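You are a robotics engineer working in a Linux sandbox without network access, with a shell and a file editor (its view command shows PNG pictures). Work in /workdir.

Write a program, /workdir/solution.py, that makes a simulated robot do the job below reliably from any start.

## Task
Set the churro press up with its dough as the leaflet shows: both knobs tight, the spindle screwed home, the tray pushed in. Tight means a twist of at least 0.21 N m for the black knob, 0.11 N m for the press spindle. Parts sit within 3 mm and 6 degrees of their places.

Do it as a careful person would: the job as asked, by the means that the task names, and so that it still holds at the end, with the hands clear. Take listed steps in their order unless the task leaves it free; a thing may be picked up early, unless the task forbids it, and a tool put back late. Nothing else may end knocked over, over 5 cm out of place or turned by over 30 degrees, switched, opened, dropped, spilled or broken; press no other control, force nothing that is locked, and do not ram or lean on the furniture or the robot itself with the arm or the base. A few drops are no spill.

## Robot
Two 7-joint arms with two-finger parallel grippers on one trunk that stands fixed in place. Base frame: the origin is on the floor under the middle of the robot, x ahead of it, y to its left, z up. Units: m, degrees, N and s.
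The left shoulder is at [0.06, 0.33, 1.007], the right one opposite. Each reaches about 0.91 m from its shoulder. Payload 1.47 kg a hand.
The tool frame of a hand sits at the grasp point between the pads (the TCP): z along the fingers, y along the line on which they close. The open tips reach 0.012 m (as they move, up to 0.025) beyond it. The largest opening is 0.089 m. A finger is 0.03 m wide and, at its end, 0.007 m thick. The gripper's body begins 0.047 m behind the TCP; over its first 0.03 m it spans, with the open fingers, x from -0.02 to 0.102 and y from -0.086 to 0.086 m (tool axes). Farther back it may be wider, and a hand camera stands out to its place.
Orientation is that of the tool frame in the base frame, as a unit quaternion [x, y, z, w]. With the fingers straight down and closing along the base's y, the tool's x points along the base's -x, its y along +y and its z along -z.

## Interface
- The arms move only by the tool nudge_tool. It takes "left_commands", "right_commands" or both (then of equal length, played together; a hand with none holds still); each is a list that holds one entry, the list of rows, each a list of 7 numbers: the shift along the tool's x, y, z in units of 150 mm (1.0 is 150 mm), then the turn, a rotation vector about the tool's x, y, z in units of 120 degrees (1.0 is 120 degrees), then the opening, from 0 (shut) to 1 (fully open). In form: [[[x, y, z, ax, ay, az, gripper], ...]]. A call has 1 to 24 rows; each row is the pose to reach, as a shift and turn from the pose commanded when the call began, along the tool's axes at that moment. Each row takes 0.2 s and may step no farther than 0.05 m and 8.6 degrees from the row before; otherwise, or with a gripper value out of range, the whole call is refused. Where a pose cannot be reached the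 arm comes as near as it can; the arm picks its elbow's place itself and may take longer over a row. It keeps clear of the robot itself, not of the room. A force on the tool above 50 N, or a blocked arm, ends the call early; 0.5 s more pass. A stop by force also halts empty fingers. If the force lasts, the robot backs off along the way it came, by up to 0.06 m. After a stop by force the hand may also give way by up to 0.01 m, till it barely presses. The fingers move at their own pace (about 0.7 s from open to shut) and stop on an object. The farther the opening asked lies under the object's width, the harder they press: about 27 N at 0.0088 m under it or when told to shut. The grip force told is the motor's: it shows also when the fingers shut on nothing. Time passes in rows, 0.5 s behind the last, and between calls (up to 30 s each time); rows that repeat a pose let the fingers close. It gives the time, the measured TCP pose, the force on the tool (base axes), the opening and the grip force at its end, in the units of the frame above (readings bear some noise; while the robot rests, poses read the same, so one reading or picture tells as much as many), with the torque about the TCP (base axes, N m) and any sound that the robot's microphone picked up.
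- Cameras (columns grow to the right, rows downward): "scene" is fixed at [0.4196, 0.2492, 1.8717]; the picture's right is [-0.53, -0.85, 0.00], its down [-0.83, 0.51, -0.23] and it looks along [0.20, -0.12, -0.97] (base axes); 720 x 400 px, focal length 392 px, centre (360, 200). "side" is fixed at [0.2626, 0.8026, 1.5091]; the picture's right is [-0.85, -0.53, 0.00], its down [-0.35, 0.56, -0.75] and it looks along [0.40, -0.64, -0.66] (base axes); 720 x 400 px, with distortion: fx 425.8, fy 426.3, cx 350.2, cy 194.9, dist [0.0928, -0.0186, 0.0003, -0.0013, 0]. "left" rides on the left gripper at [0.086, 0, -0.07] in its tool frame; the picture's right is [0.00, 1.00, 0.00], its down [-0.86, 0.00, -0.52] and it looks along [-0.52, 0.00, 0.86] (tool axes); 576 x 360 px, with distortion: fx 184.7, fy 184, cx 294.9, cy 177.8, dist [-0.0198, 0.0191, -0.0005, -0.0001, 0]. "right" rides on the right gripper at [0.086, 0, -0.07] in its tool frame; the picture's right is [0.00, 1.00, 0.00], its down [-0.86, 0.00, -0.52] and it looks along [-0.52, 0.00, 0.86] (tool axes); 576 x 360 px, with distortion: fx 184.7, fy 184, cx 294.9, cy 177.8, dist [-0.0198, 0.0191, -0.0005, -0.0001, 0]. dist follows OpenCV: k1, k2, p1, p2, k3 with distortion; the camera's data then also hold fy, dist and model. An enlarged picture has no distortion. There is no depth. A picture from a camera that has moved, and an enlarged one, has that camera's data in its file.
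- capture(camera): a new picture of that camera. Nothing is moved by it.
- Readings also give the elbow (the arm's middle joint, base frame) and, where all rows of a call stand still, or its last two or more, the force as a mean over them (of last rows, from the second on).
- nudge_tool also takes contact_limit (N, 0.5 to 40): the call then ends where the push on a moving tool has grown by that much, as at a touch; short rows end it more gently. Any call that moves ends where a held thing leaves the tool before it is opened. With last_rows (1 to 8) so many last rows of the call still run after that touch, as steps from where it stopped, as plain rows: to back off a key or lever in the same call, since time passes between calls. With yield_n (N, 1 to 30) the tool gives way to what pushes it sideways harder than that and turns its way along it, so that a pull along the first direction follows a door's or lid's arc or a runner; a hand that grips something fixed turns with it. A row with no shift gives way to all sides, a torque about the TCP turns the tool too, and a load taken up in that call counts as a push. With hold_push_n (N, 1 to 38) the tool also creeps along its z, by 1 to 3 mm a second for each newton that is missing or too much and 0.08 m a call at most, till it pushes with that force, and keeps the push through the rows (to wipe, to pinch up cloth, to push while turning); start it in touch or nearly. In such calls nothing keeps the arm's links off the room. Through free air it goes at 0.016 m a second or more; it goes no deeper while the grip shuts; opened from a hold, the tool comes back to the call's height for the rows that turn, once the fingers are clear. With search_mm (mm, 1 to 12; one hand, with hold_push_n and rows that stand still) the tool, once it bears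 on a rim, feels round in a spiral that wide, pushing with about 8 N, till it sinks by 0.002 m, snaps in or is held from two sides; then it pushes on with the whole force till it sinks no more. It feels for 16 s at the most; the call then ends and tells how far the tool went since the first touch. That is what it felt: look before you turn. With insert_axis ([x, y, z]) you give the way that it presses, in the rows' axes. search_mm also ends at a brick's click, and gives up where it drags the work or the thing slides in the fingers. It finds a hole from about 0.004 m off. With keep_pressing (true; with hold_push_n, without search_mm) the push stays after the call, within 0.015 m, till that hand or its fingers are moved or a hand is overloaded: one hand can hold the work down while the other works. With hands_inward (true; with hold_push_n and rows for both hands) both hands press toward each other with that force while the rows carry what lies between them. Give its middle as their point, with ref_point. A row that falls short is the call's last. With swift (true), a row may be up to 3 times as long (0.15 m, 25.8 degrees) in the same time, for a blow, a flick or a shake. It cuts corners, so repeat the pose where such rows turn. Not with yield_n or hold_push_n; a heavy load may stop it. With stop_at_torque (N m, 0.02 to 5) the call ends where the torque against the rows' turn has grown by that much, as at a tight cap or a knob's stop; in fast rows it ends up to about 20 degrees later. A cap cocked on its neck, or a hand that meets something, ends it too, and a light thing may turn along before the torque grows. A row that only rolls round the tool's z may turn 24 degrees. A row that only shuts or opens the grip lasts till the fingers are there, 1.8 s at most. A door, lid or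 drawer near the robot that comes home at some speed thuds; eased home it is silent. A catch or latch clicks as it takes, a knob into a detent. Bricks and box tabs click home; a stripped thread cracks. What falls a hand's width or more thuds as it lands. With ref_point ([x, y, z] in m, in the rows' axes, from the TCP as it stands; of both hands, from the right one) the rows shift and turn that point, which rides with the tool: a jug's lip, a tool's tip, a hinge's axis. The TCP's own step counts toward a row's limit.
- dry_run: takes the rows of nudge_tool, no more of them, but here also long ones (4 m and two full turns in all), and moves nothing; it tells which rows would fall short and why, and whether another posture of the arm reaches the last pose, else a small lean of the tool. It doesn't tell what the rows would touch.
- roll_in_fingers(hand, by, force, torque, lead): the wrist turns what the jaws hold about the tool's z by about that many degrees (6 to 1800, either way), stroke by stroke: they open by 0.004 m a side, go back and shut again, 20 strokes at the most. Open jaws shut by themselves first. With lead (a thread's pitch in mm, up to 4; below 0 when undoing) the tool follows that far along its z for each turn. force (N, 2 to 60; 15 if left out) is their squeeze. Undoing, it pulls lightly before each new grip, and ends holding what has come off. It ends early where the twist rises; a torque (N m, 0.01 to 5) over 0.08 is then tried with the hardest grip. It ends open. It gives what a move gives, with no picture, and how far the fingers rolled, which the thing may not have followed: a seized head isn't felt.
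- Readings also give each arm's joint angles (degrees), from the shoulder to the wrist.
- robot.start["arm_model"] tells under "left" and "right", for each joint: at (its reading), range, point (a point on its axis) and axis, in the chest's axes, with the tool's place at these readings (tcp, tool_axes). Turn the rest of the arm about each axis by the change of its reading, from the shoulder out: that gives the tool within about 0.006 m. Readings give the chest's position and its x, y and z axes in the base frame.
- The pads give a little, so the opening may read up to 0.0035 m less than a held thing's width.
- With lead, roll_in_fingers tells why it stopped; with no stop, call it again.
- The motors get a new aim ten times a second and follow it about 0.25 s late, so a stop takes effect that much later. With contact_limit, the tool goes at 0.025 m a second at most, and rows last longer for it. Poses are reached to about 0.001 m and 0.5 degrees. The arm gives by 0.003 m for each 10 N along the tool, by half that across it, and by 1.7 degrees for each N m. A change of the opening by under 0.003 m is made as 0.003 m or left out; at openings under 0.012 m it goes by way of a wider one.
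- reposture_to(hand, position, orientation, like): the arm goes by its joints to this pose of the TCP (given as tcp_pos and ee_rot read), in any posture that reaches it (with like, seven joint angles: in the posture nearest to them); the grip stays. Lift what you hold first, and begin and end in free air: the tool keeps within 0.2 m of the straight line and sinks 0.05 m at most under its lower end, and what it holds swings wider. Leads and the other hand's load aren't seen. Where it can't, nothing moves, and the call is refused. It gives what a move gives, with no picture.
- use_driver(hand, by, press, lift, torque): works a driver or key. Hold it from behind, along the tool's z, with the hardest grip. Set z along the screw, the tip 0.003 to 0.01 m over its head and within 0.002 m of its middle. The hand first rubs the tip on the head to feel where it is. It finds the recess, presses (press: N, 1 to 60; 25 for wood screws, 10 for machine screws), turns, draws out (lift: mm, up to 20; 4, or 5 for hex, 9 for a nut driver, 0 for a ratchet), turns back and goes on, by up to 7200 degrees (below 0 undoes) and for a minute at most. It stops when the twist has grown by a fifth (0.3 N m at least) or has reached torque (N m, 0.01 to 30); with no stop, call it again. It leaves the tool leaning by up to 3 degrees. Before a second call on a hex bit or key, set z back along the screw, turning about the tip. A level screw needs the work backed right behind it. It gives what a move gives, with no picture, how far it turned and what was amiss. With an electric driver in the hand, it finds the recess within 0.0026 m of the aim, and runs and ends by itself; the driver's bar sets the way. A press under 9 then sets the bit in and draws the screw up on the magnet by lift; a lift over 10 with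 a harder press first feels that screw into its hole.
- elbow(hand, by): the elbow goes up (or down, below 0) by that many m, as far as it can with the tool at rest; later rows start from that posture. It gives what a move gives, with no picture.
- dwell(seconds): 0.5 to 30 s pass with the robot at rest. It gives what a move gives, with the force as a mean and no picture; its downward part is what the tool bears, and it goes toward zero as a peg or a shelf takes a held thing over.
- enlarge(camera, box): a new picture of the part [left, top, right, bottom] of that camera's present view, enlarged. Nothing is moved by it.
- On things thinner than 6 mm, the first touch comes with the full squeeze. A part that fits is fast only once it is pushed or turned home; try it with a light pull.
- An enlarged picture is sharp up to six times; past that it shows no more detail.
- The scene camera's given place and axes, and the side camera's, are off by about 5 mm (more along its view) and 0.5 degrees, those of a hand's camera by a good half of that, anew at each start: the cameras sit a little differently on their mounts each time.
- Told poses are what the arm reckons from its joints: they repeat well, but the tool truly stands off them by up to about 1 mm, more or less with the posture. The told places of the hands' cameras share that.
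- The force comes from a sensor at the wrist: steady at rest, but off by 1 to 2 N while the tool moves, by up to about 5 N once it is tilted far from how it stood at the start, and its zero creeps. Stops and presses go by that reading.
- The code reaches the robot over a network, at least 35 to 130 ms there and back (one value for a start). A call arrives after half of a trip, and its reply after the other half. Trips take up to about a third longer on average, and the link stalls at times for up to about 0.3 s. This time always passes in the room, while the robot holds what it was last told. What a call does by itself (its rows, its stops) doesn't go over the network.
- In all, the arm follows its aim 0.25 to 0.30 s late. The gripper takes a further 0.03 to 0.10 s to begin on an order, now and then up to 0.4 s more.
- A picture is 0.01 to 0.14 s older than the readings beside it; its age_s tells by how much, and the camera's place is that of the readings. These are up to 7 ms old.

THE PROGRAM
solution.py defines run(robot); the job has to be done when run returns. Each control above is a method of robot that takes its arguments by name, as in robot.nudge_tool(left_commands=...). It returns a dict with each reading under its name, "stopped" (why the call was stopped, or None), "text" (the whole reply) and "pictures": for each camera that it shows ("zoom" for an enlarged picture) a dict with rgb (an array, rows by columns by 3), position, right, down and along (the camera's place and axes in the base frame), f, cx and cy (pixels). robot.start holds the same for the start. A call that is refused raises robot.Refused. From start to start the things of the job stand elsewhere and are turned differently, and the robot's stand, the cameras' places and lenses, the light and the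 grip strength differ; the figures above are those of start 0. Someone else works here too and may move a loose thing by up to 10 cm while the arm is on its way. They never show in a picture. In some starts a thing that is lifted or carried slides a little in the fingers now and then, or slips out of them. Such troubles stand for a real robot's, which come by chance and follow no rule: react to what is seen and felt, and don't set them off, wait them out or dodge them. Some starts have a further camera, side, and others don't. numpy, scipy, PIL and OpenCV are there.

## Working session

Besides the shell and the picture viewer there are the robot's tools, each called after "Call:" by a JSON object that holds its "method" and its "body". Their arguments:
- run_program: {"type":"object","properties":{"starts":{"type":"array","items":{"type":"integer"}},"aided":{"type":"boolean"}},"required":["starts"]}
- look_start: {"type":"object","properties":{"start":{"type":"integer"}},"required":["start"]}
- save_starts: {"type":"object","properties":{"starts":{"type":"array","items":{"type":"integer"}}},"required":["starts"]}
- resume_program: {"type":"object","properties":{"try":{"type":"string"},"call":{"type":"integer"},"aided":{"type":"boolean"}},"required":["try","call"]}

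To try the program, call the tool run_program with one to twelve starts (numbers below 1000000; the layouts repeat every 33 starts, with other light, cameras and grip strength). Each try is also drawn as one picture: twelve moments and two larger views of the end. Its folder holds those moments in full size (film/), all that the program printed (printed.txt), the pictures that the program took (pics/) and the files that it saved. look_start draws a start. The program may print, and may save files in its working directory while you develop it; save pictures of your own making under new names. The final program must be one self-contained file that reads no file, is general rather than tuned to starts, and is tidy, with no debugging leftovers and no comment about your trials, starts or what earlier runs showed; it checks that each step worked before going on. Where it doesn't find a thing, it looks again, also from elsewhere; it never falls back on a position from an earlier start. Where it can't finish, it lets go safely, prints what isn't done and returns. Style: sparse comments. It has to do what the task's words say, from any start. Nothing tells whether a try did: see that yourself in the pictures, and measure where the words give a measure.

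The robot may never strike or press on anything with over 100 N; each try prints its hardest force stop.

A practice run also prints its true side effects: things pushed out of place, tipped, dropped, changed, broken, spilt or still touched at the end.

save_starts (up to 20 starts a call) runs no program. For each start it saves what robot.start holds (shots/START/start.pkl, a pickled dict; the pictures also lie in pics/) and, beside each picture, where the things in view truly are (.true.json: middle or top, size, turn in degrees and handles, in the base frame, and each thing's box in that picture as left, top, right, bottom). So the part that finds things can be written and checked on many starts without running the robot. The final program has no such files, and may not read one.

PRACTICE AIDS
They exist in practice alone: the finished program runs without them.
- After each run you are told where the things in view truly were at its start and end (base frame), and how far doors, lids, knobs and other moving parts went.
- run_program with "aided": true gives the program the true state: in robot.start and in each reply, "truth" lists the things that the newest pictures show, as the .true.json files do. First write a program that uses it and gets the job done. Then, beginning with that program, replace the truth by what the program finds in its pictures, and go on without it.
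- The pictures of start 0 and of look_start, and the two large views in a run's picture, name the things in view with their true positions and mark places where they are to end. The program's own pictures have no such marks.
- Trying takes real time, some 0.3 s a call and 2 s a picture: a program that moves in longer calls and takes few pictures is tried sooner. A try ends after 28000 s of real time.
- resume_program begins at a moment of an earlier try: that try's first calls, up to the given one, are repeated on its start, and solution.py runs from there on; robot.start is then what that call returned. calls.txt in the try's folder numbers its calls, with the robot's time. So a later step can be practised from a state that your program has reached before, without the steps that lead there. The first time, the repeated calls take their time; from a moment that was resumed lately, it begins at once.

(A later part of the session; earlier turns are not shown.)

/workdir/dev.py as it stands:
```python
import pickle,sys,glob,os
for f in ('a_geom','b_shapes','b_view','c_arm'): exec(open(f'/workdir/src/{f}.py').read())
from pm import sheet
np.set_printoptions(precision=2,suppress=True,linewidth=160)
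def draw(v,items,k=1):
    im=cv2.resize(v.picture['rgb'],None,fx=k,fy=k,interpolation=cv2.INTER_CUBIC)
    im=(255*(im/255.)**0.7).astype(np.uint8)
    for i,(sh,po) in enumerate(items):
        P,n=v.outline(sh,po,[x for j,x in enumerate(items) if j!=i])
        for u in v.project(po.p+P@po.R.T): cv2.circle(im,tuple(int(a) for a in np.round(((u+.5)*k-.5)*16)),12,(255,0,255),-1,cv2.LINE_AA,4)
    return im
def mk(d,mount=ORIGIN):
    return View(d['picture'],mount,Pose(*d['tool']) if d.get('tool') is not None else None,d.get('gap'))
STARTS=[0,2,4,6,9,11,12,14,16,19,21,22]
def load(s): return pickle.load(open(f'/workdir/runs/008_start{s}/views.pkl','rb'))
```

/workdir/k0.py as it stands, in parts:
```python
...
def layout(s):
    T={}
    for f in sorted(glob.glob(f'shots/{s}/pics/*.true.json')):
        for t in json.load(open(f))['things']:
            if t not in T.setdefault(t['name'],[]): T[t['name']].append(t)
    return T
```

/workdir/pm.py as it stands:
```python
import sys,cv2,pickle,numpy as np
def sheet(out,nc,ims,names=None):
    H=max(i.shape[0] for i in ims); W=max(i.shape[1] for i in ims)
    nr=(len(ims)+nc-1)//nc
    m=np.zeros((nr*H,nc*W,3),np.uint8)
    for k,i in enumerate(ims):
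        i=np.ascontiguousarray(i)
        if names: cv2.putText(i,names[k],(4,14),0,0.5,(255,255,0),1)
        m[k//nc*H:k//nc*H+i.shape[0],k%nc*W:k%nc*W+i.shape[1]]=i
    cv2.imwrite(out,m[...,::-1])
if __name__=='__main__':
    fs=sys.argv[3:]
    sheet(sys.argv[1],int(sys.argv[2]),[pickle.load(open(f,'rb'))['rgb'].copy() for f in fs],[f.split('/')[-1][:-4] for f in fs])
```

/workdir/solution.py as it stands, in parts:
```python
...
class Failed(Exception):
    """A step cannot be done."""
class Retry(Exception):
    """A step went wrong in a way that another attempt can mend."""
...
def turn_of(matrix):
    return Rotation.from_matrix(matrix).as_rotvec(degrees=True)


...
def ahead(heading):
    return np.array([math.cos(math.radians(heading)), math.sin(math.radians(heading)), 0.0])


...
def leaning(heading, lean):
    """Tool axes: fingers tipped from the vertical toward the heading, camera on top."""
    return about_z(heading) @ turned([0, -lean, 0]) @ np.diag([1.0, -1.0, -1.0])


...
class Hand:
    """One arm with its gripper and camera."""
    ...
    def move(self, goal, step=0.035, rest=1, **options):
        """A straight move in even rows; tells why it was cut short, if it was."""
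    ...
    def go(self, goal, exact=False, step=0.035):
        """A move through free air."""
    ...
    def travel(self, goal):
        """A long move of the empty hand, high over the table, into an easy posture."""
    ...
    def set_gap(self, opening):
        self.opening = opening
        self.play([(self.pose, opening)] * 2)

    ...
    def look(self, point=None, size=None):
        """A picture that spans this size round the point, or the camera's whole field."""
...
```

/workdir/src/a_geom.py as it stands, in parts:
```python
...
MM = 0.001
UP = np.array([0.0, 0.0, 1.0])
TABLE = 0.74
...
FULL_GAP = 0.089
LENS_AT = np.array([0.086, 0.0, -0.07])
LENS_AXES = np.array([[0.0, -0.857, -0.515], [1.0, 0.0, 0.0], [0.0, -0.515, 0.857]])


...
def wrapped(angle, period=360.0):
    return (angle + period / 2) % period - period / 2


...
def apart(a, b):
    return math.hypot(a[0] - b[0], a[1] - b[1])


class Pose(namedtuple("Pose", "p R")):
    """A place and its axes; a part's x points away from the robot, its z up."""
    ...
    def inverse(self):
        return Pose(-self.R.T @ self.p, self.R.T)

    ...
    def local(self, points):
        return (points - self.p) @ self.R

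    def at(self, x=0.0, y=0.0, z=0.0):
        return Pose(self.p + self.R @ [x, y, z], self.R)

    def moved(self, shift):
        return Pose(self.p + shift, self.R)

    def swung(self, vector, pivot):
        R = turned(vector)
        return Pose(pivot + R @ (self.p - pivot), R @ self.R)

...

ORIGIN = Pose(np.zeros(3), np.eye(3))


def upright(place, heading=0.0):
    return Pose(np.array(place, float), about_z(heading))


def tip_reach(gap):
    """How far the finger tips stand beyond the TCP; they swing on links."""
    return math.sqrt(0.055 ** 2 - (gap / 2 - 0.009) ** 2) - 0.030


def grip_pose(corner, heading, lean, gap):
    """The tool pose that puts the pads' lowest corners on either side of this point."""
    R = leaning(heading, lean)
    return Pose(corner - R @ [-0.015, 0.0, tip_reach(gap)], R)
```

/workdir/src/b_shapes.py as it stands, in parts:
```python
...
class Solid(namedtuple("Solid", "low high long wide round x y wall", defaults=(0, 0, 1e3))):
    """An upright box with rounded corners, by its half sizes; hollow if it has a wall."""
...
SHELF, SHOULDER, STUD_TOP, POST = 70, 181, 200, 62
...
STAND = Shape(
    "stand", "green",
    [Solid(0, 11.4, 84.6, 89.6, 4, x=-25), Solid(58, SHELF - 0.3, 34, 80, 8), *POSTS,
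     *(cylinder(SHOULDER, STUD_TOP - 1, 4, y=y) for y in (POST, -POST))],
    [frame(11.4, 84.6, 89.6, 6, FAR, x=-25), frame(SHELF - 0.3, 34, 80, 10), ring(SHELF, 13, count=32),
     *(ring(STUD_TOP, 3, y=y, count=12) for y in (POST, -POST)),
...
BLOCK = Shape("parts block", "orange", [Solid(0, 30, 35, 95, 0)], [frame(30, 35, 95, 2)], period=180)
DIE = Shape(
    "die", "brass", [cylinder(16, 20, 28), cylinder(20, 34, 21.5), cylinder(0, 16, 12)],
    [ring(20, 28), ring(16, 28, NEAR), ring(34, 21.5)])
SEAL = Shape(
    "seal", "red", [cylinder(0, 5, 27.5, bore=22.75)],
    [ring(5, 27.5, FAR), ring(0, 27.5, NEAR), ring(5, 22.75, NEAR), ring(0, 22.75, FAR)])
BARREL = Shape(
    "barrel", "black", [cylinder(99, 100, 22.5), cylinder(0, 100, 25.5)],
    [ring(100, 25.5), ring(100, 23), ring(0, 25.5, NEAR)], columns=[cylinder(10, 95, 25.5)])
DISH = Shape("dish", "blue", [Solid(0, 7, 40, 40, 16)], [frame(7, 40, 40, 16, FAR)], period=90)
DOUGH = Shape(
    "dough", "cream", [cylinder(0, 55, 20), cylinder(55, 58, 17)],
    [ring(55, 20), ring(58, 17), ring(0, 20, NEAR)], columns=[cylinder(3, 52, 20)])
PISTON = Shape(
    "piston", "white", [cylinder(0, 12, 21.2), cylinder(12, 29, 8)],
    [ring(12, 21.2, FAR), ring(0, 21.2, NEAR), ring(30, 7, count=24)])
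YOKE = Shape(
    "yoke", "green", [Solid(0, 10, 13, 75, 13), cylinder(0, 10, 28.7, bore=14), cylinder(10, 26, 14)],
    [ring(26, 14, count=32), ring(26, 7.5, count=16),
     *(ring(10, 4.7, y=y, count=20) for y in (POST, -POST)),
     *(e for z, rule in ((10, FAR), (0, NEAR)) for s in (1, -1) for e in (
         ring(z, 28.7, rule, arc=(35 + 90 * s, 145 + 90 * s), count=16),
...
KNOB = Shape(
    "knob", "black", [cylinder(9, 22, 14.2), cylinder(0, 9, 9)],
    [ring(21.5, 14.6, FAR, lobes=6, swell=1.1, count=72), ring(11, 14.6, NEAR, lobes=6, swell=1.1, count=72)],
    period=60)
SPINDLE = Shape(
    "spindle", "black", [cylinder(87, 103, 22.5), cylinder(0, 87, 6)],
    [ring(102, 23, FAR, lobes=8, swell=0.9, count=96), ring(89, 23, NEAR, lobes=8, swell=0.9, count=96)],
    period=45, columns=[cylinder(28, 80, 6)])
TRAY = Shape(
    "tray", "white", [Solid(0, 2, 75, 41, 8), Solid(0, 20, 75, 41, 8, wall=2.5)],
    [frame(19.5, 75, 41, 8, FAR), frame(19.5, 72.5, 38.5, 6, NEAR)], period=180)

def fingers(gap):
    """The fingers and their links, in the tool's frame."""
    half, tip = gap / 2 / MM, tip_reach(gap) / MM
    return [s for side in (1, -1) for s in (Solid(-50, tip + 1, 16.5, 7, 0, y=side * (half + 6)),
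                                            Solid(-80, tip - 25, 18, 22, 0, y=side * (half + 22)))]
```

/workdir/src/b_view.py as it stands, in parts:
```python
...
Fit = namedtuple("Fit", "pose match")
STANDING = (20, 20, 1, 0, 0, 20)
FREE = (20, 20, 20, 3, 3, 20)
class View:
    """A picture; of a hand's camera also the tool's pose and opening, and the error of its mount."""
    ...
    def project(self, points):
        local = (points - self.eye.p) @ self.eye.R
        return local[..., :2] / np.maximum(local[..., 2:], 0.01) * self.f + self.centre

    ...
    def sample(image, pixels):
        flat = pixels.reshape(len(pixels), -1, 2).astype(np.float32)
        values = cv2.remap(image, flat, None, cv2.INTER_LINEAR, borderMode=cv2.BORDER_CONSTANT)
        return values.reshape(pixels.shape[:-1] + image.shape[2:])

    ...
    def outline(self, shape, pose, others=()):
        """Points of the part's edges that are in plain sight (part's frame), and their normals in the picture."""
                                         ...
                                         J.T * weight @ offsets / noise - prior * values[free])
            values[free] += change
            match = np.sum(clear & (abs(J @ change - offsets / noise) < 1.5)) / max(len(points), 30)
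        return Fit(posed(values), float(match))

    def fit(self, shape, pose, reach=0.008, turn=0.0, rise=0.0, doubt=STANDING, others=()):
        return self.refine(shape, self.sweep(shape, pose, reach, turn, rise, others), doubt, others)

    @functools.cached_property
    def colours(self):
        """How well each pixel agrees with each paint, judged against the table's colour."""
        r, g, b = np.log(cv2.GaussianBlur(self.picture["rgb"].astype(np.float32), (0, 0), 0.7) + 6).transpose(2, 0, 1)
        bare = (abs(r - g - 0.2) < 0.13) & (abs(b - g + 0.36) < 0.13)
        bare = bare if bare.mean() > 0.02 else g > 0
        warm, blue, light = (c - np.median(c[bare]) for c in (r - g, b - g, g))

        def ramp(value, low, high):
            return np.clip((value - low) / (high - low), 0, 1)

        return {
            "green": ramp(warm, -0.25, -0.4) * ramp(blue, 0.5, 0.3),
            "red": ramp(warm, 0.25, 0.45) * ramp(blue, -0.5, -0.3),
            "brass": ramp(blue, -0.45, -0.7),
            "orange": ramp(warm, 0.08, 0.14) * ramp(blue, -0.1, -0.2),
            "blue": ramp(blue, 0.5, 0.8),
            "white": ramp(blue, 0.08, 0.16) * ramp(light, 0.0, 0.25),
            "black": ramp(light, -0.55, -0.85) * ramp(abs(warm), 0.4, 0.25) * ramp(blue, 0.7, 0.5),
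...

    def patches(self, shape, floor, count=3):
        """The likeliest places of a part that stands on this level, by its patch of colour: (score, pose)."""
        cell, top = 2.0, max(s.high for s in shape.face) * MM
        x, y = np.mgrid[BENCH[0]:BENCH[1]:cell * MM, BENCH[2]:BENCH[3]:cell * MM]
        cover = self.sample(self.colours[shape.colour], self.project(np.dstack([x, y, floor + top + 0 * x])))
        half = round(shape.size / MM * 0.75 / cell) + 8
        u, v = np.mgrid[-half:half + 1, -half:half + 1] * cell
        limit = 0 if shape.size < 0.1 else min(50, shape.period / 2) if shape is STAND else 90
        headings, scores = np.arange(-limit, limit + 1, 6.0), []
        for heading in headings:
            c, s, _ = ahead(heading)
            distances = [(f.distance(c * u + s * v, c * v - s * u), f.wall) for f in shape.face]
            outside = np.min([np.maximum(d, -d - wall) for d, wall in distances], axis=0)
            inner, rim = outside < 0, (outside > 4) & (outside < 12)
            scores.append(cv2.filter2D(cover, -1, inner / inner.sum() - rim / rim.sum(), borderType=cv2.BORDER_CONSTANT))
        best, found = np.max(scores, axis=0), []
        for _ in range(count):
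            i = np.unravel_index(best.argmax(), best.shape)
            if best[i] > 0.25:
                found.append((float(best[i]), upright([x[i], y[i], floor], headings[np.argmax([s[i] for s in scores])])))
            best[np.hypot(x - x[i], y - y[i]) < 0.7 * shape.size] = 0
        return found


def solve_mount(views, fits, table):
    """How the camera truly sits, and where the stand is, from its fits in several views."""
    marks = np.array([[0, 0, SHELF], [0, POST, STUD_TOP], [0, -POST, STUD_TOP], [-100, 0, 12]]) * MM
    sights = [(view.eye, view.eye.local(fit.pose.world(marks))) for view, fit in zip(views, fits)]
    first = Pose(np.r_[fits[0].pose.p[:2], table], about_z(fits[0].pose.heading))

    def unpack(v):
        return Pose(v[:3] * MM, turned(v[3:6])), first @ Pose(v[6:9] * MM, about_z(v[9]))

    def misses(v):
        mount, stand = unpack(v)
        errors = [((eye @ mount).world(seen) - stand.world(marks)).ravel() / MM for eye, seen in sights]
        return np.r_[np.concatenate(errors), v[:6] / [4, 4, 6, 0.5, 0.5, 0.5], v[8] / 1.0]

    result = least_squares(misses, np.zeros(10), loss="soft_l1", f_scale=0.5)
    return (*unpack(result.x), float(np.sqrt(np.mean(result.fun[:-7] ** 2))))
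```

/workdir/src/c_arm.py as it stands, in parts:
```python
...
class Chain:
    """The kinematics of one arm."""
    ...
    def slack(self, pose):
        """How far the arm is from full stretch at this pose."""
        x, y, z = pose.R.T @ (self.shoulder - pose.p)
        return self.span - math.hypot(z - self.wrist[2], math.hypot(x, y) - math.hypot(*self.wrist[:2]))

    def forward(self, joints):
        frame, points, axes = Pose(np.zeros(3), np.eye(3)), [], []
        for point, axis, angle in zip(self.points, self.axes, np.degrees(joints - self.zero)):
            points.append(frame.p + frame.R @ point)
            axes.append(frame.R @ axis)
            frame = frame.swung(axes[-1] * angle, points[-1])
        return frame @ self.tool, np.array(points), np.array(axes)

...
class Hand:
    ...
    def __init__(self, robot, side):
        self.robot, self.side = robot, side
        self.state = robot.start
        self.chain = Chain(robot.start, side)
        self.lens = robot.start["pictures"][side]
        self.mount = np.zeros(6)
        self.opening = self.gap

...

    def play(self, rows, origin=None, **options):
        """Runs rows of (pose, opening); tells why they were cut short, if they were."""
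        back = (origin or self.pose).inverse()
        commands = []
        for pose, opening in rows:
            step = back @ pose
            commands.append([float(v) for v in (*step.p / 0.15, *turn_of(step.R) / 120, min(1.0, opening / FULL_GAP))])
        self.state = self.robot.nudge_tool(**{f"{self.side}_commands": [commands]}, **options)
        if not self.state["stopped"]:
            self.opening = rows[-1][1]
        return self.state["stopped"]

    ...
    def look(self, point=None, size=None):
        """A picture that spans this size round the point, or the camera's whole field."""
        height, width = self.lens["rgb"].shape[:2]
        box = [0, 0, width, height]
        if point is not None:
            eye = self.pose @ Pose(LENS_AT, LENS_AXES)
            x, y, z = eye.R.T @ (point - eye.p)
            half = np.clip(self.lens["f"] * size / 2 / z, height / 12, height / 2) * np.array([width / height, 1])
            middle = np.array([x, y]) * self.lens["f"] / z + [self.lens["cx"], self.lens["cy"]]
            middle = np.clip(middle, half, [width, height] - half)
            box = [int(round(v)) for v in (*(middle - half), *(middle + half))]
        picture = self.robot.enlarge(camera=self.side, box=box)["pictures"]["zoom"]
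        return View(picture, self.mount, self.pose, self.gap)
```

```bash
cd /workdir && python3 - <<'E'
s=open('src/c_arm.py').read()
s=s.replace("self.mount = np.zeros(6)","self.mount, self.stand = ORIGIN, None")
s=s.replace("frame, points, axes = Pose(np.zeros(3), np.eye(3)), [], []","link, points, axes = ORIGIN, [], []")
s=s.replace("""            points.append(frame.p + frame.R @ point)
            axes.append(frame.R @ axis)
            frame = frame.swung(axes[-1] * angle, points[-1])
        return frame @ self.tool""","""            points.append(link.world(point))
            axes.append(link.R @ axis)
            link = link.swung(axes[-1] * angle, points[-1])
        return link @ self.tool""")
s=s.replace("""            eye = self.pose @ Pose(LENS_AT, LENS_AXES)
            x, y, z = eye.R.T @ (point - eye.p)
""","""            x, y, z = (self.pose @ LENS @ self.mount).local(point)
""")
s=s.replace("""    def play(self, rows, origin=None, **options):""","""    def facing(self, place):
        \"\"\"The heading from the shoulder to a place.\"\"\"
        return math.degrees(math.atan2(*(place - self.chain.shoulder)[1::-1]))

    def play(self, rows, **options):""").replace("(origin or self.pose).inverse()","self.pose.inverse()")
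open('src/c_arm.py','w').write(s)
s=open('src/a_geom.py').read()
s=s.replace("""LENS_AT = np.array([0.086, 0.0, -0.07])
LENS_AXES = np.array([[0.0, -0.857, -0.515], [1.0, 0.0, 0.0], [0.0, -0.515, 0.857]])
""","")
s=s.replace("""ORIGIN = Pose(np.zeros(3), np.eye(3))
""","""ORIGIN = Pose(np.zeros(3), np.eye(3))
LENS = Pose(np.array([0.086, 0.0, -0.07]), np.array([[0.0, -0.857, -0.515], [1.0, 0.0, 0.0], [0.0, -0.515, 0.857]]))
""")
s=s.replace('''    def swung(self''','''    def raised(self, height):
        return self.moved(UP * height)

    def swung(self''')
open('src/a_geom.py','w').write(s)
s=open('src/b_shapes.py').read()
s=s.replace('''"tray", "white", [Solid(0, 2, 75, 41, 8), Solid(0, 20, 75, 41, 8, wall=2.5)]''','''"tray", "white", [Solid(0, 19.5, 75, 41, 8)]''')
s=s.replace('''

def fingers(gap):''','''

def hand_balls(gap):
    """Balls (x, y, z, radius in the tool's frame) that cover the hand, its camera and the wrist."""
    half, tip = gap / 2 / MM, tip_reach(gap) / MM
    side = [(x, half + y, tip + z, r) for x in (-10, 0, 10) for y, z, r in ((3.5, -5, 5), (5, -15, 6), (7, -28, 8))]
    side += [(0, half + 12, tip - 45, 17), (0, half + 23, tip - 60, 16), (0, half + 25, -55, 17), (0, 28, -72, 27)]
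    middle = [(0, 0, z, 42) for z in (-105, -135, -165, -195, -225)]
    middle += [(-30, 0, -247, 52), (-80, 0, -247, 58), (86, 0, -74, 22), (52, 0, -85, 16)]
    return np.array(side + [(x, -y, z, r) for x, y, z, r in side] + middle) * MM


def clearance(tool, gap, things):
    """The least room between the hand and these things, here and anywhere straight above."""
    balls, room = hand_balls(gap), 1.0
    centres = tool.world(balls[:, :3])
    for shape, pose in things:
        x, y, z = pose.local(centres).T / MM
        for solid in shape.solids:
            distance = np.hypot(np.maximum(solid.distance(x, y), 0), np.maximum(z - solid.high, 0))
            room = min(room, (distance * MM - balls[:, 3]).min())
    return room


def fingers(gap):''')
open('src/b_shapes.py','w').write(s)
E
cat > /tmp/s6.py <<'E'
import sys,time; sys.path.insert(0,'/workdir')
from dev import *
from k0 import layout
SH={'press stand':(STAND,0),'star die':(DIE,14),'barrel seal':(SEAL,0),'press barrel':(BARREL,0),'chilled dough':(DOUGH,4),'press piston':(PISTON,0),'press yoke':(YOKE,0),'catch tray':(TRAY,0),'black knob':(KNOB,0),'press spindle':(SPINDLE,4),'parts block':(BLOCK,0)}
def world(s):
    T=layout(s); W={}
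    for n,(sh,z) in SH.items():
        l=[]
        for t in T.get(n,[]):
            if all(apart(t['centre'],q.p)>0.03 for q in l): l.append(upright([*t['centre'][:2],0.74+z*MM],wrapped(t['yaw']+90,sh.period or 360)).at(0.025*(sh is STAND)))
        for i,p in enumerate(l[:2 if sh is KNOB else 1]): W[sh.name+('2' if i else '')]=(sh,p)
    if 'parts block' not in W:
        a,b=W['die'][1],W['spindle'][1]; d=a.p-b.p; W['parts block']=(BLOCK,upright([*(a.p+b.p)[:2]/2,0.74],math.degrees(math.atan2(d[1],d[0]))-90))
    return W
if __name__=='__main__':
  for s in range(23):
    st=pickle.load(open(f'shots/{s}/start.pkl','rb')); W=world(s); S=W['stand'][1]; o=[]
    for n,h,z,gap,seat in(('die','left',22,56,54),('seal','left',1,66,74),('barrel','left',75,64,79),('dough','right',43,54,136),('piston','left',14,30,165),('yoke','right',12,42,181),('knob','right',4,42,200),('knob2','right',4,42,200),('spindle','left',82,60,207)):
        if n not in W: o.append(n+' ?'); continue
        c=Chain(st,h); sh,P=W.pop(n); best=None
        for lean in (20,25,30,35,40,45):
            def score(corner,things,gap):
                f=math.degrees(math.atan2(*(corner-c.shoulder)[1::-1])); r=[]
                for a in np.arange(-60,61,5)+f:
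                    g=grip_pose(corner,a,lean,gap*MM); r.append((min(clearance(g,gap*MM,things),c.slack(g)-0.02,0.03)-abs(a-f)*1e-5,a-f))
                return max(r)
            a=score(P.at(z=z*MM).p,[v for k,v in W.items() if not(k=='parts block' and n in('die','spindle'))],gap)
            b=score(S.at(z=(seat+z)*MM,y=-0.062*(sh is KNOB)).p,[(STAND,S)] if seat<150 else [],gap-6)
            v=(min(a[0],b[0])-abs(lean-33)*2e-5,lean,a,b)
            if best is None or v>best: best=v
        o.append(f'{n[:4]} {best[1]} {best[2][0]/MM:.0f}@{best[2][1]:.0f} {best[3][0]/MM:.0f}@{best[3][1]:.0f}')
    print(s,' | '.join(o))
E
python3 /tmp/s6.py
```

```text
0 die 45 30@-25 7@20 | seal 45 30@-30 4@20 | barr 25 30@0 29@-60 | doug 45 30@0 21@30 | pist 35 30@0 30@0 | yoke 40 30@0 30@0 | knob 35 30@0 30@0 | knob 35 30@0 30@0 | spin 35 30@0 30@0
1 die 45 30@-15 7@25 | seal 45 30@0 3@25 | barr 25 30@-40 29@-55 | doug 35 30@0 30@35 | pist 35 30@0 30@0 | yoke 35 30@0 30@0 | knob 35 30@0 30@0 | knob 35 30@0 30@0 | spin 35 30@0 30@0
2 die 45 30@-35 7@30 | seal 45 30@0 3@30 | barr 25 30@0 29@-50 | doug 35 30@0 30@40 | pist 35 30@0 30@0 | yoke 35 30@0 30@0 | knob 35 30@0 30@0 | knob 45 20@60 30@0 | spin 35 30@0 30@0
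3 die 45 30@0 8@15 | seal 45 30@0 4@15 | barr 20 30@0 29@-60 | doug 35 30@0 30@30 | pist 35 30@-20 30@0 | yoke 35 30@0 30@0 | knob 35 30@0 30@0 | knob 35 29@60 30@0 | spin 35 30@0 30@0
4 die 45 30@-40 7@-10 | seal 45 30@0 3@-10 | barr 25 30@0 25@60 | doug 35 30@0 30@5 | pist 35 30@0 30@0 | yoke 35 30@0 30@0 | knob 35 30@0 30@0 | knob 45 24@60 30@0 | spin 35 30@0 30@0
5 die 45 30@0 8@45 | seal 45 30@-40 4@45 | barr 25 30@0 30@-35 | doug 35 30@0 25@45 | pist 35 30@0 30@0 | yoke 35 30@0 30@0 | knob 45 26@30 30@0 | knob 25 29@-55 30@0 | spin 35 30@0 30@0
6 die 45 30@-45 7@5 | seal 45 30@0 3@5 | barr 25 30@0 25@-60 | doug 40 30@0 30@30 | pist 35 30@0 30@0 | yoke 35 30@0 30@0 | knob 30 30@40 30@0 | knob 35 30@0 30@0 | spin 35 30@0 30@0
7 die 45 30@-10 8@10 | seal 45 12@-60 4@10 | barr 25 30@0 26@-60 | doug 45 30@0 24@30 | pist 35 30@0 30@0 | yoke 45 30@0 30@0 | knob 30 29@60 28@0 | knob 35 30@0 30@0 | spin 35 30@0 30@0
8 die 45 30@-15 8@20 | seal 45 28@-15 5@20 | barr 25 30@0 29@-60 | doug 45 30@0 23@35 | pist 35 30@0 30@0 | yoke 40 30@0 30@0 | knob 35 30@0 30@0 | knob 45 17@60 30@0 | spin 35 30@0 30@0
9 die 45 30@-35 8@35 | seal 45 30@0 5@35 | barr 25 30@0 30@-45 | doug 45 30@0 19@-15 | pist 35 30@0 30@0 | yoke 45 30@0 30@0 | knob 40 30@0 30@0 | knob 40 30@0 30@0 | spin 35 30@0 30@0
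10 die 45 30@-30 8@45 | seal 45 30@0 4@45 | barr 25 30@0 30@-35 | doug 35 30@0 22@40 | pist 35 30@0 30@0 | yoke 35 30@0 30@0 | knob 45 5@55 30@0 | knob 45 11@60 30@0 | spin 35 30@0 30@0
11 die 45 29@-55 8@-15 | seal 45 20@-60 4@-15 | barr 20 30@0 28@60 | doug 35 30@0 30@0 | pist 40 30@0 30@0 | yoke 35 30@0 30@0 | knob 40 29@60 30@0 | knob 45 29@60 30@0 | spin 35 30@0 30@0
12 die 45 30@-25 7@25 | seal 45 30@-35 4@25 | barr 25 30@0 22@-35 | doug 45 30@0 19@-25 | pist 35 30@0 30@0 | yoke 45 30@0 30@0 | knob 40 30@0 30@0 | knob 40 30@0 30@0 | spin 35 30@0 30@0
13 die 45 29@-55 8@20 | seal 45 30@-15 5@20 | barr 25 30@0 29@-60 | doug 35 30@0 30@30 | pist 35 30@0 30@0 | yoke 35 30@0 30@0 | knob 35 30@0 30@0 | knob 35 30@0 30@0 | spin 35 30@0 30@0
14 die 45 30@-45 8@5 | seal 45 30@0 4@5 | barr 30 30@0 19@-55 | doug 45 30@0 23@25 | pist 35 30@0 30@0 | yoke 45 30@0 30@0 | knob 45 17@-10 30@0 | knob 45 19@60 30@0 | spin 35 30@0 30@0
15 die 45 30@-35 8@10 | seal 45 30@-35 5@10 | barr 25 30@0 27@-60 | doug 45 30@0 24@30 | pist 35 30@0 30@0 | yoke 45 30@0 30@0 | knob 35 30@15 30@0 | knob 35 30@25 30@0 | spin 35 30@0 30@0
16 die 45 30@0 7@20 | seal 45 18@-60 3@20 | barr 25 30@0 29@-60 | doug 35 30@0 30@35 | pist 35 30@0 30@0 | yoke 35 30@0 30@0 | knob 35 29@50 30@0 | knob 20 19@-60 28@0 | spin 35 30@0 30@0
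17 die 45 30@-20 8@15 | seal 45 19@-60 4@15 | barr 20 30@0 29@-60 | doug 45 30@0 30@40 | pist 35 30@0 30@0 | yoke 35 30@0 30@0 | knob 35 30@0 30@0 | knob 35 30@0 30@0 | spin 35 30@-5 30@0
18 die 45 29@-50 7@5 | seal 45 30@0 3@5 | barr 25 30@0 25@-60 | doug 40 30@0 30@30 | pist 35 30@0 30@0 | yoke 35 30@0 30@0 | knob 35 30@0 30@0 | knob 35 30@0 30@0 | spin 35 30@0 30@0
19 die 45 30@-10 8@20 | seal 45 30@-10 4@20 | barr 25 30@0 26@-50 | doug 45 30@0 26@40 | pist 35 30@0 30@0 | yoke 35 30@0 30@0 | knob 35 29@55 30@0 | knob 30 30@0 30@0 | spin 35 30@0 30@0
20 die 45 30@-20 7@15 | seal 45 30@0 3@15 | barr 20 30@0 29@-60 | doug 35 30@0 30@30 | pist 35 30@0 30@0 | yoke 35 30@0 30@0 | knob 35 30@0 30@0 | knob 30 30@-20 30@0 | spin 35 30@-10 30@0
21 die 45 30@-40 8@40 | seal 45 30@-15 5@40 | barr 25 30@0 30@-40 | doug 35 30@0 25@40 | pist 35 30@-5 30@0 | yoke 35 30@0 30@0 | knob 35 30@0 30@0 | knob 35 30@0 30@0 | spin 35 30@0 30@0
22 die 45 30@-45 7@40 | seal 45 30@0 3@40 | barr 25 30@0 30@-40 | doug 35 30@0 27@45 | pist 35 30@0 30@0 | yoke 35 30@0 30@0 | knob 35 30@15 30@0 | knob 25 27@-55 30@0 | spin 35 30@0 30@0
```

```bash
cd /workdir && sed -i 's/(0, half + 12, tip - 45, 17)/(0, half + 9, tip - 45, 14)/' src/b_shapes.py && python3 - <<'E'
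s=open('src/b_view.py').read()
s=s.replace("""        cover = self.sample(self.colours[shape.colour], self.project(np.dstack([x, y, floor + top + 0 * x])))
""","""        cover = self.sample(self.colours[shape.colour] * self.unhidden,
                            self.project(np.dstack([x, y, floor + top + 0 * x])))
""")
s=s.replace('''    def patches(self''','''    @functools.cached_property
    def unhidden(self):
        """1 where the hand's own fingers are not in the picture."""
        mask = np.ones(self.tone.shape[:2], np.float32)
        for s in fingers(self.gap) if self.tool else ():
            corners = itertools.product((-s.long - 2, s.long + 2), (s.y - s.wide - 2, s.y + s.wide + 2), (s.low, s.high + 2))
            pixels = self.project(self.tool.world(np.array(list(corners)) * MM))
            cv2.fillConvexPoly(mask, cv2.convexHull(np.round(pixels).astype(np.int32)), 0)
        return mask

    def patches(self''')
open('src/b_view.py','w').write(s)
E
cat > src/d_job.py <<'E'
# ---------------------------------------------------------------- the job

# In mm: where the pads' lowest corners go on the part, the opening to come down with, to hold with and to let go with.
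Grip = namedtuple("Grip", "height wide shut loose leans")
GRIPS = {
    DIE: Grip(22, 58, 0, 52, (40, 45)),
    SEAL: Grip(0.5, 66, 44, 60, (40, 45)),
    BARREL: Grip(75, 66, 0, 60, (35, 40, 30, 45)),
    DOUGH: Grip(42, 56, 34, 48, (35, 40, 30, 45)),
    PISTON: Grip(14, 32, 0, 22, (30, 35, 25, 40, 45)),
    YOKE: Grip(12, 44, 0, 38, (35, 40, 30, 45, 50)),
    KNOB: Grip(4, 44, 0, 38, (35, 40, 30, 45, 25, 50)),
    SPINDLE: Grip(82, 62, 0, 55, (30, 35, 25, 40, 45)),
    TRAY: Grip(5, 24, 0, 14, (25, 30, 20, 35)),
}
CRUISE = TABLE + 0.225


class Thing:
    """A loose thing on the table, or a part fitted to the stand."""

    def __init__(self, shape, floor=0):
        self.shape, self.floor = shape, TABLE + floor * MM
        self.pose = self.seat = None


class Job:
    def __init__(self, robot):
        self.robot = robot
        self.left, self.right = Hand(robot, "left"), Hand(robot, "right")
        self.stand, self.block, self.dish = Thing(STAND), Thing(BLOCK), Thing(DISH)
        self.die, self.seal, self.barrel = Thing(DIE, 14), Thing(SEAL), Thing(BARREL)
        self.dough, self.piston, self.yoke = Thing(DOUGH, 4), Thing(PISTON), Thing(YOKE)
        self.knobs, self.spindle, self.tray = [Thing(KNOB), Thing(KNOB)], Thing(SPINDLE, 4), Thing(TRAY)
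        self.things = [self.stand, self.block, self.dish, self.die, self.seal, self.barrel, self.dough,
                       self.piston, self.yoke, *self.knobs, self.spindle, self.tray]

    def scenery(self, but=()):
        return [(t.shape, self.stand.pose @ t.seat if t.seat else t.pose)
                for t in self.things if (t.pose or t.seat) and t not in but]

    def fitted(self, stand, but=None):
        return [(t.shape, stand @ t.seat) for t in self.things if t.seat and t is not but]

    # ------------------------------------------------------------ finding

    def locate(self, view, thing):
        """Updates a loose thing's pose if the picture shows it."""
        shape, found = thing.shape, []
        rivals = [pose for other, pose in self.scenery(but=[thing]) if other.colour == shape.colour]
        for score, pose in view.patches(shape, thing.floor, 4):
            if score > 0.55 and all(apart(pose.p, rival.p) > 0.025 for rival in rivals):
                large = shape.size > 0.1
                fit = view.fit(shape, pose, 0.022 if large else 0.008, 6 if large else 45, doubt=(20, 20, 4, 0, 0, 20),
                               others=self.fitted(pose) if thing is self.stand else ())
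                if fit.match > 0.5:
                    found.append((score + fit.match - (2 * apart(pose.p, thing.pose.p) if thing.pose else 0), fit.pose))
        if found:
            pose = max(found, key=lambda item: item[0])[1]
            thing.pose = upright([*pose.p[:2], thing.floor], pose.heading)
        return bool(found)

    def look_over(self, hand, place, size):
        """Looks down on a place from high above; tells which loose things it saw."""
        heading = hand.facing(place)
        for back in np.arange(0.04, 0.3, 0.02):
            goal = Pose(np.r_[(place - back * ahead(heading))[:2], TABLE + 0.27], leaning(heading, 35))
            if hand.chain.slack(goal) > 0.05:
                break
        self.take_turn(hand)
        hand.travel(goal)
        view = hand.look(np.r_[place[:2], TABLE], size)
        return [t for t in self.things if not t.seat and self.locate(view, t)]

    def find(self, hand, thing):
        side = 1 if hand is self.left else -1
        places = [(thing.pose.p, 0.32)] if thing.pose else []
        places += [(np.array([x, 0.1 + side * y, TABLE]), 0.36) for x, y in ((0.68, 0.25), (0.62, 0.1), (0.7, 0.4))]
        if not any(thing in self.look_over(hand, place, size) for place, size in places):
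            raise Failed(f"the {thing.shape.name} is not to be seen standing on the table")

    def take_turn(self, hand):
        """Parks the other hand and lifts this one clear of everything."""
        self.park(self.right if hand is self.left else self.left)
        if hand.pose.p[2] < CRUISE:
            hand.go(hand.pose.raised(CRUISE + 0.02 - hand.pose.p[2]))

    def park(self, hand):
        goal = Pose(np.array([0.47, 0.5 if hand is self.left else -0.42, TABLE + 0.32]), leaning(0, 25))
        if np.linalg.norm(hand.pose.p - goal.p) > 0.02:
            if hand.pose.p[2] < CRUISE:
                hand.go(hand.pose.raised(CRUISE + 0.02 - hand.pose.p[2]))
            hand.travel(goal)

    def calibrate(self, hand):
        """Finds how the hand's camera is mounted, from several views of the stand."""
        hand.mount = ORIGIN
        self.find(hand, self.stand)
        stand, views = self.stand.pose, []
        hole = stand.at(z=SHELF * MM).p
        for swing, least in ((0, 31), (-40, 25), (0, 52), (40, 40)):
            for lean in range(least, 60, 3):
                goal = Pose(hole, leaning(hand.facing(hole) + swing, lean) @ LENS.R).at(z=-0.3) @ LENS.inverse()
                if hand.chain.slack(goal) > 0.03:
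                    break
            hand.go(goal)
            views.append(hand.look(hole, 0.22))
        fits = [view.fit(STAND, stand, 0.018, 3, 0.009, FREE) for view in views]
        for _ in range(2):
            mount, stand, _ = solve_mount(views, fits)
            fits = [View(view.picture, mount, view.tool, view.gap).fit(STAND, stand, 0.004, doubt=FREE) for view in views]
            fits = [Fit(view.eye @ mount.inverse() @ view.eye.inverse() @ fit.pose, fit.match) for view, fit in zip(views, fits)]
        hand.mount, hand.stand, error = solve_mount(views, fits)
        if error > 0.8 or min(fit.match for fit in fits) < 0.55:
            raise Retry("the views of the stand disagree")

    def sight_stand(self, hand, others=()):
        """Measures the stand afresh from where the hand is."""
        view = hand.look(hand.stand.at(-0.01, 0, SHELF * MM).p, 0.19)
        fit = view.fit(STAND, hand.stand, 0.006, 1.5, others=self.fitted(hand.stand) + list(others))
        if fit.match < 0.55:
            raise Retry("the stand is not where it was")
        hand.stand = upright([*fit.pose.p[:2], hand.stand.p[2]], fit.pose.heading)
        self.stand.pose = hand.stand
        return hand.stand

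    # ------------------------------------------------------------ taking

    def best_heading(self, hand, corner, lean, gap, scenery, headings=None):
        """The heading that leaves the most room and reach for this grip, and how much that is."""
        natural = hand.facing(corner)
        rated = []
        for heading in natural + np.arange(-60, 61, 5) if headings is None else headings:
            tool = grip_pose(corner, heading, lean, gap)
            room = min(clearance(tool, gap, scenery), hand.chain.slack(tool.raised(0.03)) - 0.015, 0.02)
            rated.append((room - 2e-5 * abs(heading - natural), heading))
        return max(rated)

    def take(self, hand, thing, seat):
        """Picks a part up with a grip that suits its seat on the stand as well; gives the heading for the seat."""
        self.find(hand, thing)
        shape, grip = thing.shape, GRIPS[thing.shape]
        level = hand.stand.p[2] - TABLE
        corner, target = thing.pose.raised(grip.height * MM + level).p, (hand.stand @ seat).raised(grip.height * MM).p
        around = self.scenery(but=[thing, self.block] if thing.floor > TABLE else [thing])
        low = target[2] < TABLE + SHOULDER * MM
        plans = []
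        for rank, lean in enumerate(grip.leans):
            room, heading = self.best_heading(hand, corner, lean, grip.wide * MM, around)
            space, final = self.best_heading(hand, target, lean, grip.loose * MM, [(STAND, hand.stand)] if low else [],
                                             hand.stand.heading + np.arange(-10, 11, 2) if shape in (DIE, SEAL, BARREL) else None)
            plans.append((min(room, space + 0.008) - 0.001 * rank, lean, heading, final))
        _, lean, heading, final = max(plans)
        tool = grip_pose(corner, heading, lean, grip.wide * MM if shape is SEAL else grip.loose * MM - 0.009)
        hand.opening = grip.wide * MM
        hand.go(tool.raised(max(0.14 + TABLE - corner[2], 0.05)))
        pose = thing.pose.raised(level)
        for height, reach in ((shape.height - grip.height * MM + 0.02, 0.012), (0.0, 0.004)):
            goal = tool.moved(pose.p - thing.pose.raised(level).p).raised(height)
            if hand.move(goal, step=0.02, **({} if height else {"contact_limit": 5})) and hand.pose.p[2] > goal.p[2] + 0.002:
                raise Retry(f"the fingers met something on the way to the {shape.name}")
            fit = hand.look(pose.raised(shape.height / 2).p, shape.size * 1.3 + 2 * reach).fit(shape, pose, reach, 5)
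            if fit.match < 0.55:
                raise Retry(f"the {shape.name} is not where it was")
            pose = fit.pose
        return pose, final
E
cat > src/z_debug.py <<'E'

# ---------------------------------------------------------------- development only
import pickle, base64, traceback, os, time
np.set_printoptions(precision=2, suppress=True, linewidth=200)
LOG = open('log.txt', 'w'); CALLS = [0]; PIC = [0]
def log(*a): print(f'[{CALLS[0]}]', *a, file=LOG, flush=True)
def fp(P): return f'{P.p / MM} h{P.heading:.1f} t{P.tilt:.1f}'
class Spy:
    def __init__(s, robot): s.r = robot; s.start = robot.start; s.Refused = robot.Refused
    def __getattr__(s, n):
        f = getattr(s.r, n)
        def g(**k):
            r = f(**k); CALLS[0] += 1
            side = k.get('hand') or k.get('camera') or ('left' if 'left_commands' in k else 'right' if 'right_commands' in k else None)
            if n != 'enlarge':
                for sd in ([side] if side in ('left', 'right') else ['left', 'right']):
                    if f'{sd}_tcp_pos' in r:
                        log(n, sd[0], np.array(r[f'{sd}_tcp_pos']) / MM, 'F', np.array(r[f'{sd}_contact_force']), 'M', r[f'{sd}_moment'], 'gap', round(r[f'{sd}_finger_gap'] / MM, 1), r[f'{sd}_grip_force'], 'q', np.array(r[f'{sd}_joint angles']).round().astype(int), {a: b for a, b in k.items() if isinstance(b, (int, float))} or '', r['stopped'] or '', [l for l in r['text'].split('\n') if 'sound' in l or 'heard' in l] or '')
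            return r
        return g
_fit = View.fit
def fit_logged(s, shape, pose, reach=0.008, turn=0.0, rise=0.0, doubt=STANDING, others=()):
    f = _fit(s, shape, pose, reach, turn, rise, doubt, others)
    import inspect
    if inspect.stack()[1].function != 'locate':
        PIC[0] += 1; name = f'f{PIC[0]:03d}_{shape.name.split()[-1]}'
        log('FIT', name, 'match %.2f' % f.match, fp(f.pose), 'd', (f.pose.p - pose.p) / MM)
        im = (255 * (s.picture['rgb'] / 255.) ** 0.7).astype(np.uint8)
        P, n = s.outline(shape, f.pose, others)
        for u in s.project(f.pose.world(P)): cv2.circle(im, tuple(int(a) for a in np.round(u * 16)), 12, (255, 0, 255), -1, cv2.LINE_AA, 4)
        cv2.imwrite(name + '.jpg', im[..., ::-1])
        pickle.dump(dict(picture=s.picture, eye=tuple(s.eye), tool=s.tool and tuple(s.tool), gap=s.gap, pose=tuple(pose), fit=tuple(f.pose), args=(reach, turn, rise, doubt), others=[(a.name, tuple(b)) for a, b in others]), open(name + '.pkl', 'wb'))
    return f
View.fit = fit_logged
def snap(hand, name, point=None, size=None):
    v = hand.look(point, size); cv2.imwrite(name + '.jpg', (255 * (v.picture['rgb'] / 255.) ** 0.7).astype(np.uint8)[..., ::-1]); return v
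def checkpoint(job, name):
    T = lambda p: None if p is None else tuple(p)
    keep = {k: v for k, v in job.robot.start.items() if k in ('arm_model', 'chest position', 'chest axes')}
    keep['pictures'] = {s: {k: (np.zeros(v.shape[:2] + (0,)) if k == 'rgb' else v) for k, v in job.robot.start['pictures'][s].items()} for s in ('left', 'right')}
    d = dict(call=CALLS[0], start=keep, hands=[(T(h.mount), T(h.stand), h.opening, {k: v for k, v in h.state.items() if k.startswith(h.side)}) for h in (job.left, job.right)], things=[(T(t.pose), T(t.seat)) for t in job.things])
    pickle.dump(d, open(f'cp_{name}.pkl', 'wb')); log('CHECKPOINT', name)
def make_job(robot):
    robot = Spy(robot)
    if not RESUME: return Job(robot)
    d = pickle.loads(base64.b64decode(RESUME)); CALLS[0] = d['call']; P = lambda p: None if p is None else Pose(*p)
    robot.start = {**d['hands'][0][3], **d['hands'][1][3], **robot.start, **d['start']}
    job = Job(robot)
    for h, (m, s, o, _) in zip((job.left, job.right), d['hands']): h.mount, h.stand, h.opening = P(m), P(s), o
    for t, (p, s) in zip(job.things, d['things']): t.pose, t.seat = P(p), P(s)
    return job
E
cat > build.py <<'E'
import sys,base64,pickle,glob
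# build.py [exp.py [run_dir checkpoint]]
s=''.join(open(f'/workdir/src/{f}.py').read().rstrip('\n')+'\n\n\n' for f in('a_geom','b_shapes','b_view','c_arm','d_job')).rstrip('\n')+'\n'
if len(sys.argv)>1:
    r=''
    if len(sys.argv)>2:
        d=glob.glob(f'/workdir/runs/{sys.argv[2]}*')[0]; b=open(f'{d}/cp_{sys.argv[3]}.pkl','rb').read(); r=base64.b64encode(b).decode(); print(d,'call',pickle.loads(b)['call'])
    s+=open('/workdir/src/z_debug.py').read()+f'RESUME={r!r}\n'+open(sys.argv[1]).read()
open('/workdir/solution.py','w').write(s); compile(s,'s','exec')
E
python3 - <<'E'
s=open('/workdir/src/b_view.py').read()
s=s.replace("def solve_mount(views, fits, table):","def solve_mount(views, fits):").replace("fits[0].pose.p[:2], table]","fits[0].pose.p[:2], TABLE]")
open('/workdir/src/b_view.py','w').write(s)
E
cat > e1.py <<'E'
def run(robot):
    job=make_job(robot); h=job.left
    try:
        job.calibrate(h); log('mount',h.mount.p/MM,turn_of(h.mount.R),fp(h.stand)); checkpoint(job,'cal')
        for t in job.things: log(t.shape.name,t.pose and fp(t.pose))
        seat=upright([0,0,0.054]); pose,final=job.take(h,job.die,seat)
        h.set_gap(0); checkpoint(job,'gripped')
        held=h.pose.inverse()@upright(pose.p,h.pose.heading+180)
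        log('heading',h.pose.heading,final)
        def see(held):
            P=h.pose@held; f=h.look(P.at(z=0.025).p,0.08).fit(DIE,P,0.008,0,0.006,(10,10,10,1,5,0)); return h.pose.inverse()@f.pose
        see(held)
        h.go(h.pose.raised(0.03),step=0.01); see(held)
        h.go(h.pose.raised(0.19))
        S=h.stand; goal=upright((S@seat).p,final)@held.inverse()
        h.go(goal.raised(0.17)); job.sight_stand(h,[(DIE,h.pose@held)]); held=see(held)
        goal=upright((h.stand@seat).p,final)@held.inverse()
        h.go(goal.raised(0.17),True); h.go(goal.raised(0.025),True,step=0.015); job.sight_stand(h,[(DIE,h.pose@held)]); held=see(held)
        goal=upright((h.stand@seat).p,final)@held.inverse()
        h.go(goal.raised(0.020),True); h.move(goal.raised(-0.004),step=0.004,contact_limit=5); log('depth',((h.pose@held).p-(h.stand@seat).p)/MM)
        h.set_gap(0.052); h.go(h.pose.raised(0.04)); job.die.seat=seat; S=job.sight_stand(h)
        f=h.look((S@seat).at(z=0.03).p,0.08).fit(DIE,S@seat,0.004,0,0.006,FREE); log('seat',fp(S.inverse()@f.pose))
        checkpoint(job,'die')
    except Exception: log(traceback.format_exc())
E
python3 build.py e1.py; python3 -c "
import sys; sys.path.insert(0,'/workdir')
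from dev import *
print(Pose(np.zeros(3),leaning(20,30)).heading)"
```

```text
-160.0
```

Call:
{"method": "run_program", "body": {"starts": [0]}}

```text
start 0: the program ran to its end; ended at 59 s after 45 calls; force stops 0; side effects: none; picture: runs/009_start0/film.png
truly, at the start (base frame, m): press stand middle [0.705, 0.122, 0.84], turned -89.0 degrees; star die middle [0.681, 0.407, 0.771], turned -95.0 degrees; barrel seal middle [0.686, 0.546, 0.742], turned -106.0 degrees; press barrel middle [0.558, 0.255, 0.79], turned -105.0 degrees; chilled dough middle [0.648, -0.345, 0.773], turned -51.0 degrees; press piston middle [0.549, 0.428, 0.755], turned -65.0 degrees; press yoke middle [0.819, -0.208, 0.753], turned -113.0 degrees; catch tray middle [0.659, -0.055, 0.75], turned -79.0 degrees; black knob middle [0.576, -0.218, 0.751], turned -83.0 degrees; black knob middle [0.644, -0.191, 0.751], turned -83.0 degrees; press spindle middle [0.673, 0.307, 0.796], turned -95.0 degrees; dough dish middle [0.648, -0.345, 0.743], turned -51.0 degrees
truly, at the end (base frame, m): press stand middle [0.705, 0.122, 0.84], turned -89.0 degrees; star die middle [0.731, 0.123, 0.811], turned -88.0 degrees; barrel seal middle [0.686, 0.546, 0.742], turned -106.0 degrees; press barrel middle [0.558, 0.255, 0.79], turned -105.0 degrees; chilled dough middle [0.648, -0.345, 0.773], turned -51.0 degrees; press piston middle [0.549, 0.428, 0.755], turned -65.0 degrees; press yoke middle [0.819, -0.208, 0.753], turned -113.0 degrees; catch tray middle [0.659, -0.055, 0.75], turned -79.0 degrees; black knob middle [0.576, -0.218, 0.751], turned -83.0 degrees; black knob middle [0.644, -0.191, 0.751], turned -83.0 degrees; press spindle middle [0.673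, 0.306, 0.796], turned -95.0 degrees; parts block middle [0.677, 0.356, 0.755], turned -95.0 degrees; leaflet middle [0.983, 0.381, 0.873], turned -88.0 degrees; dough dish middle [0.648, -0.345, 0.743], turned -51.0 degrees
```

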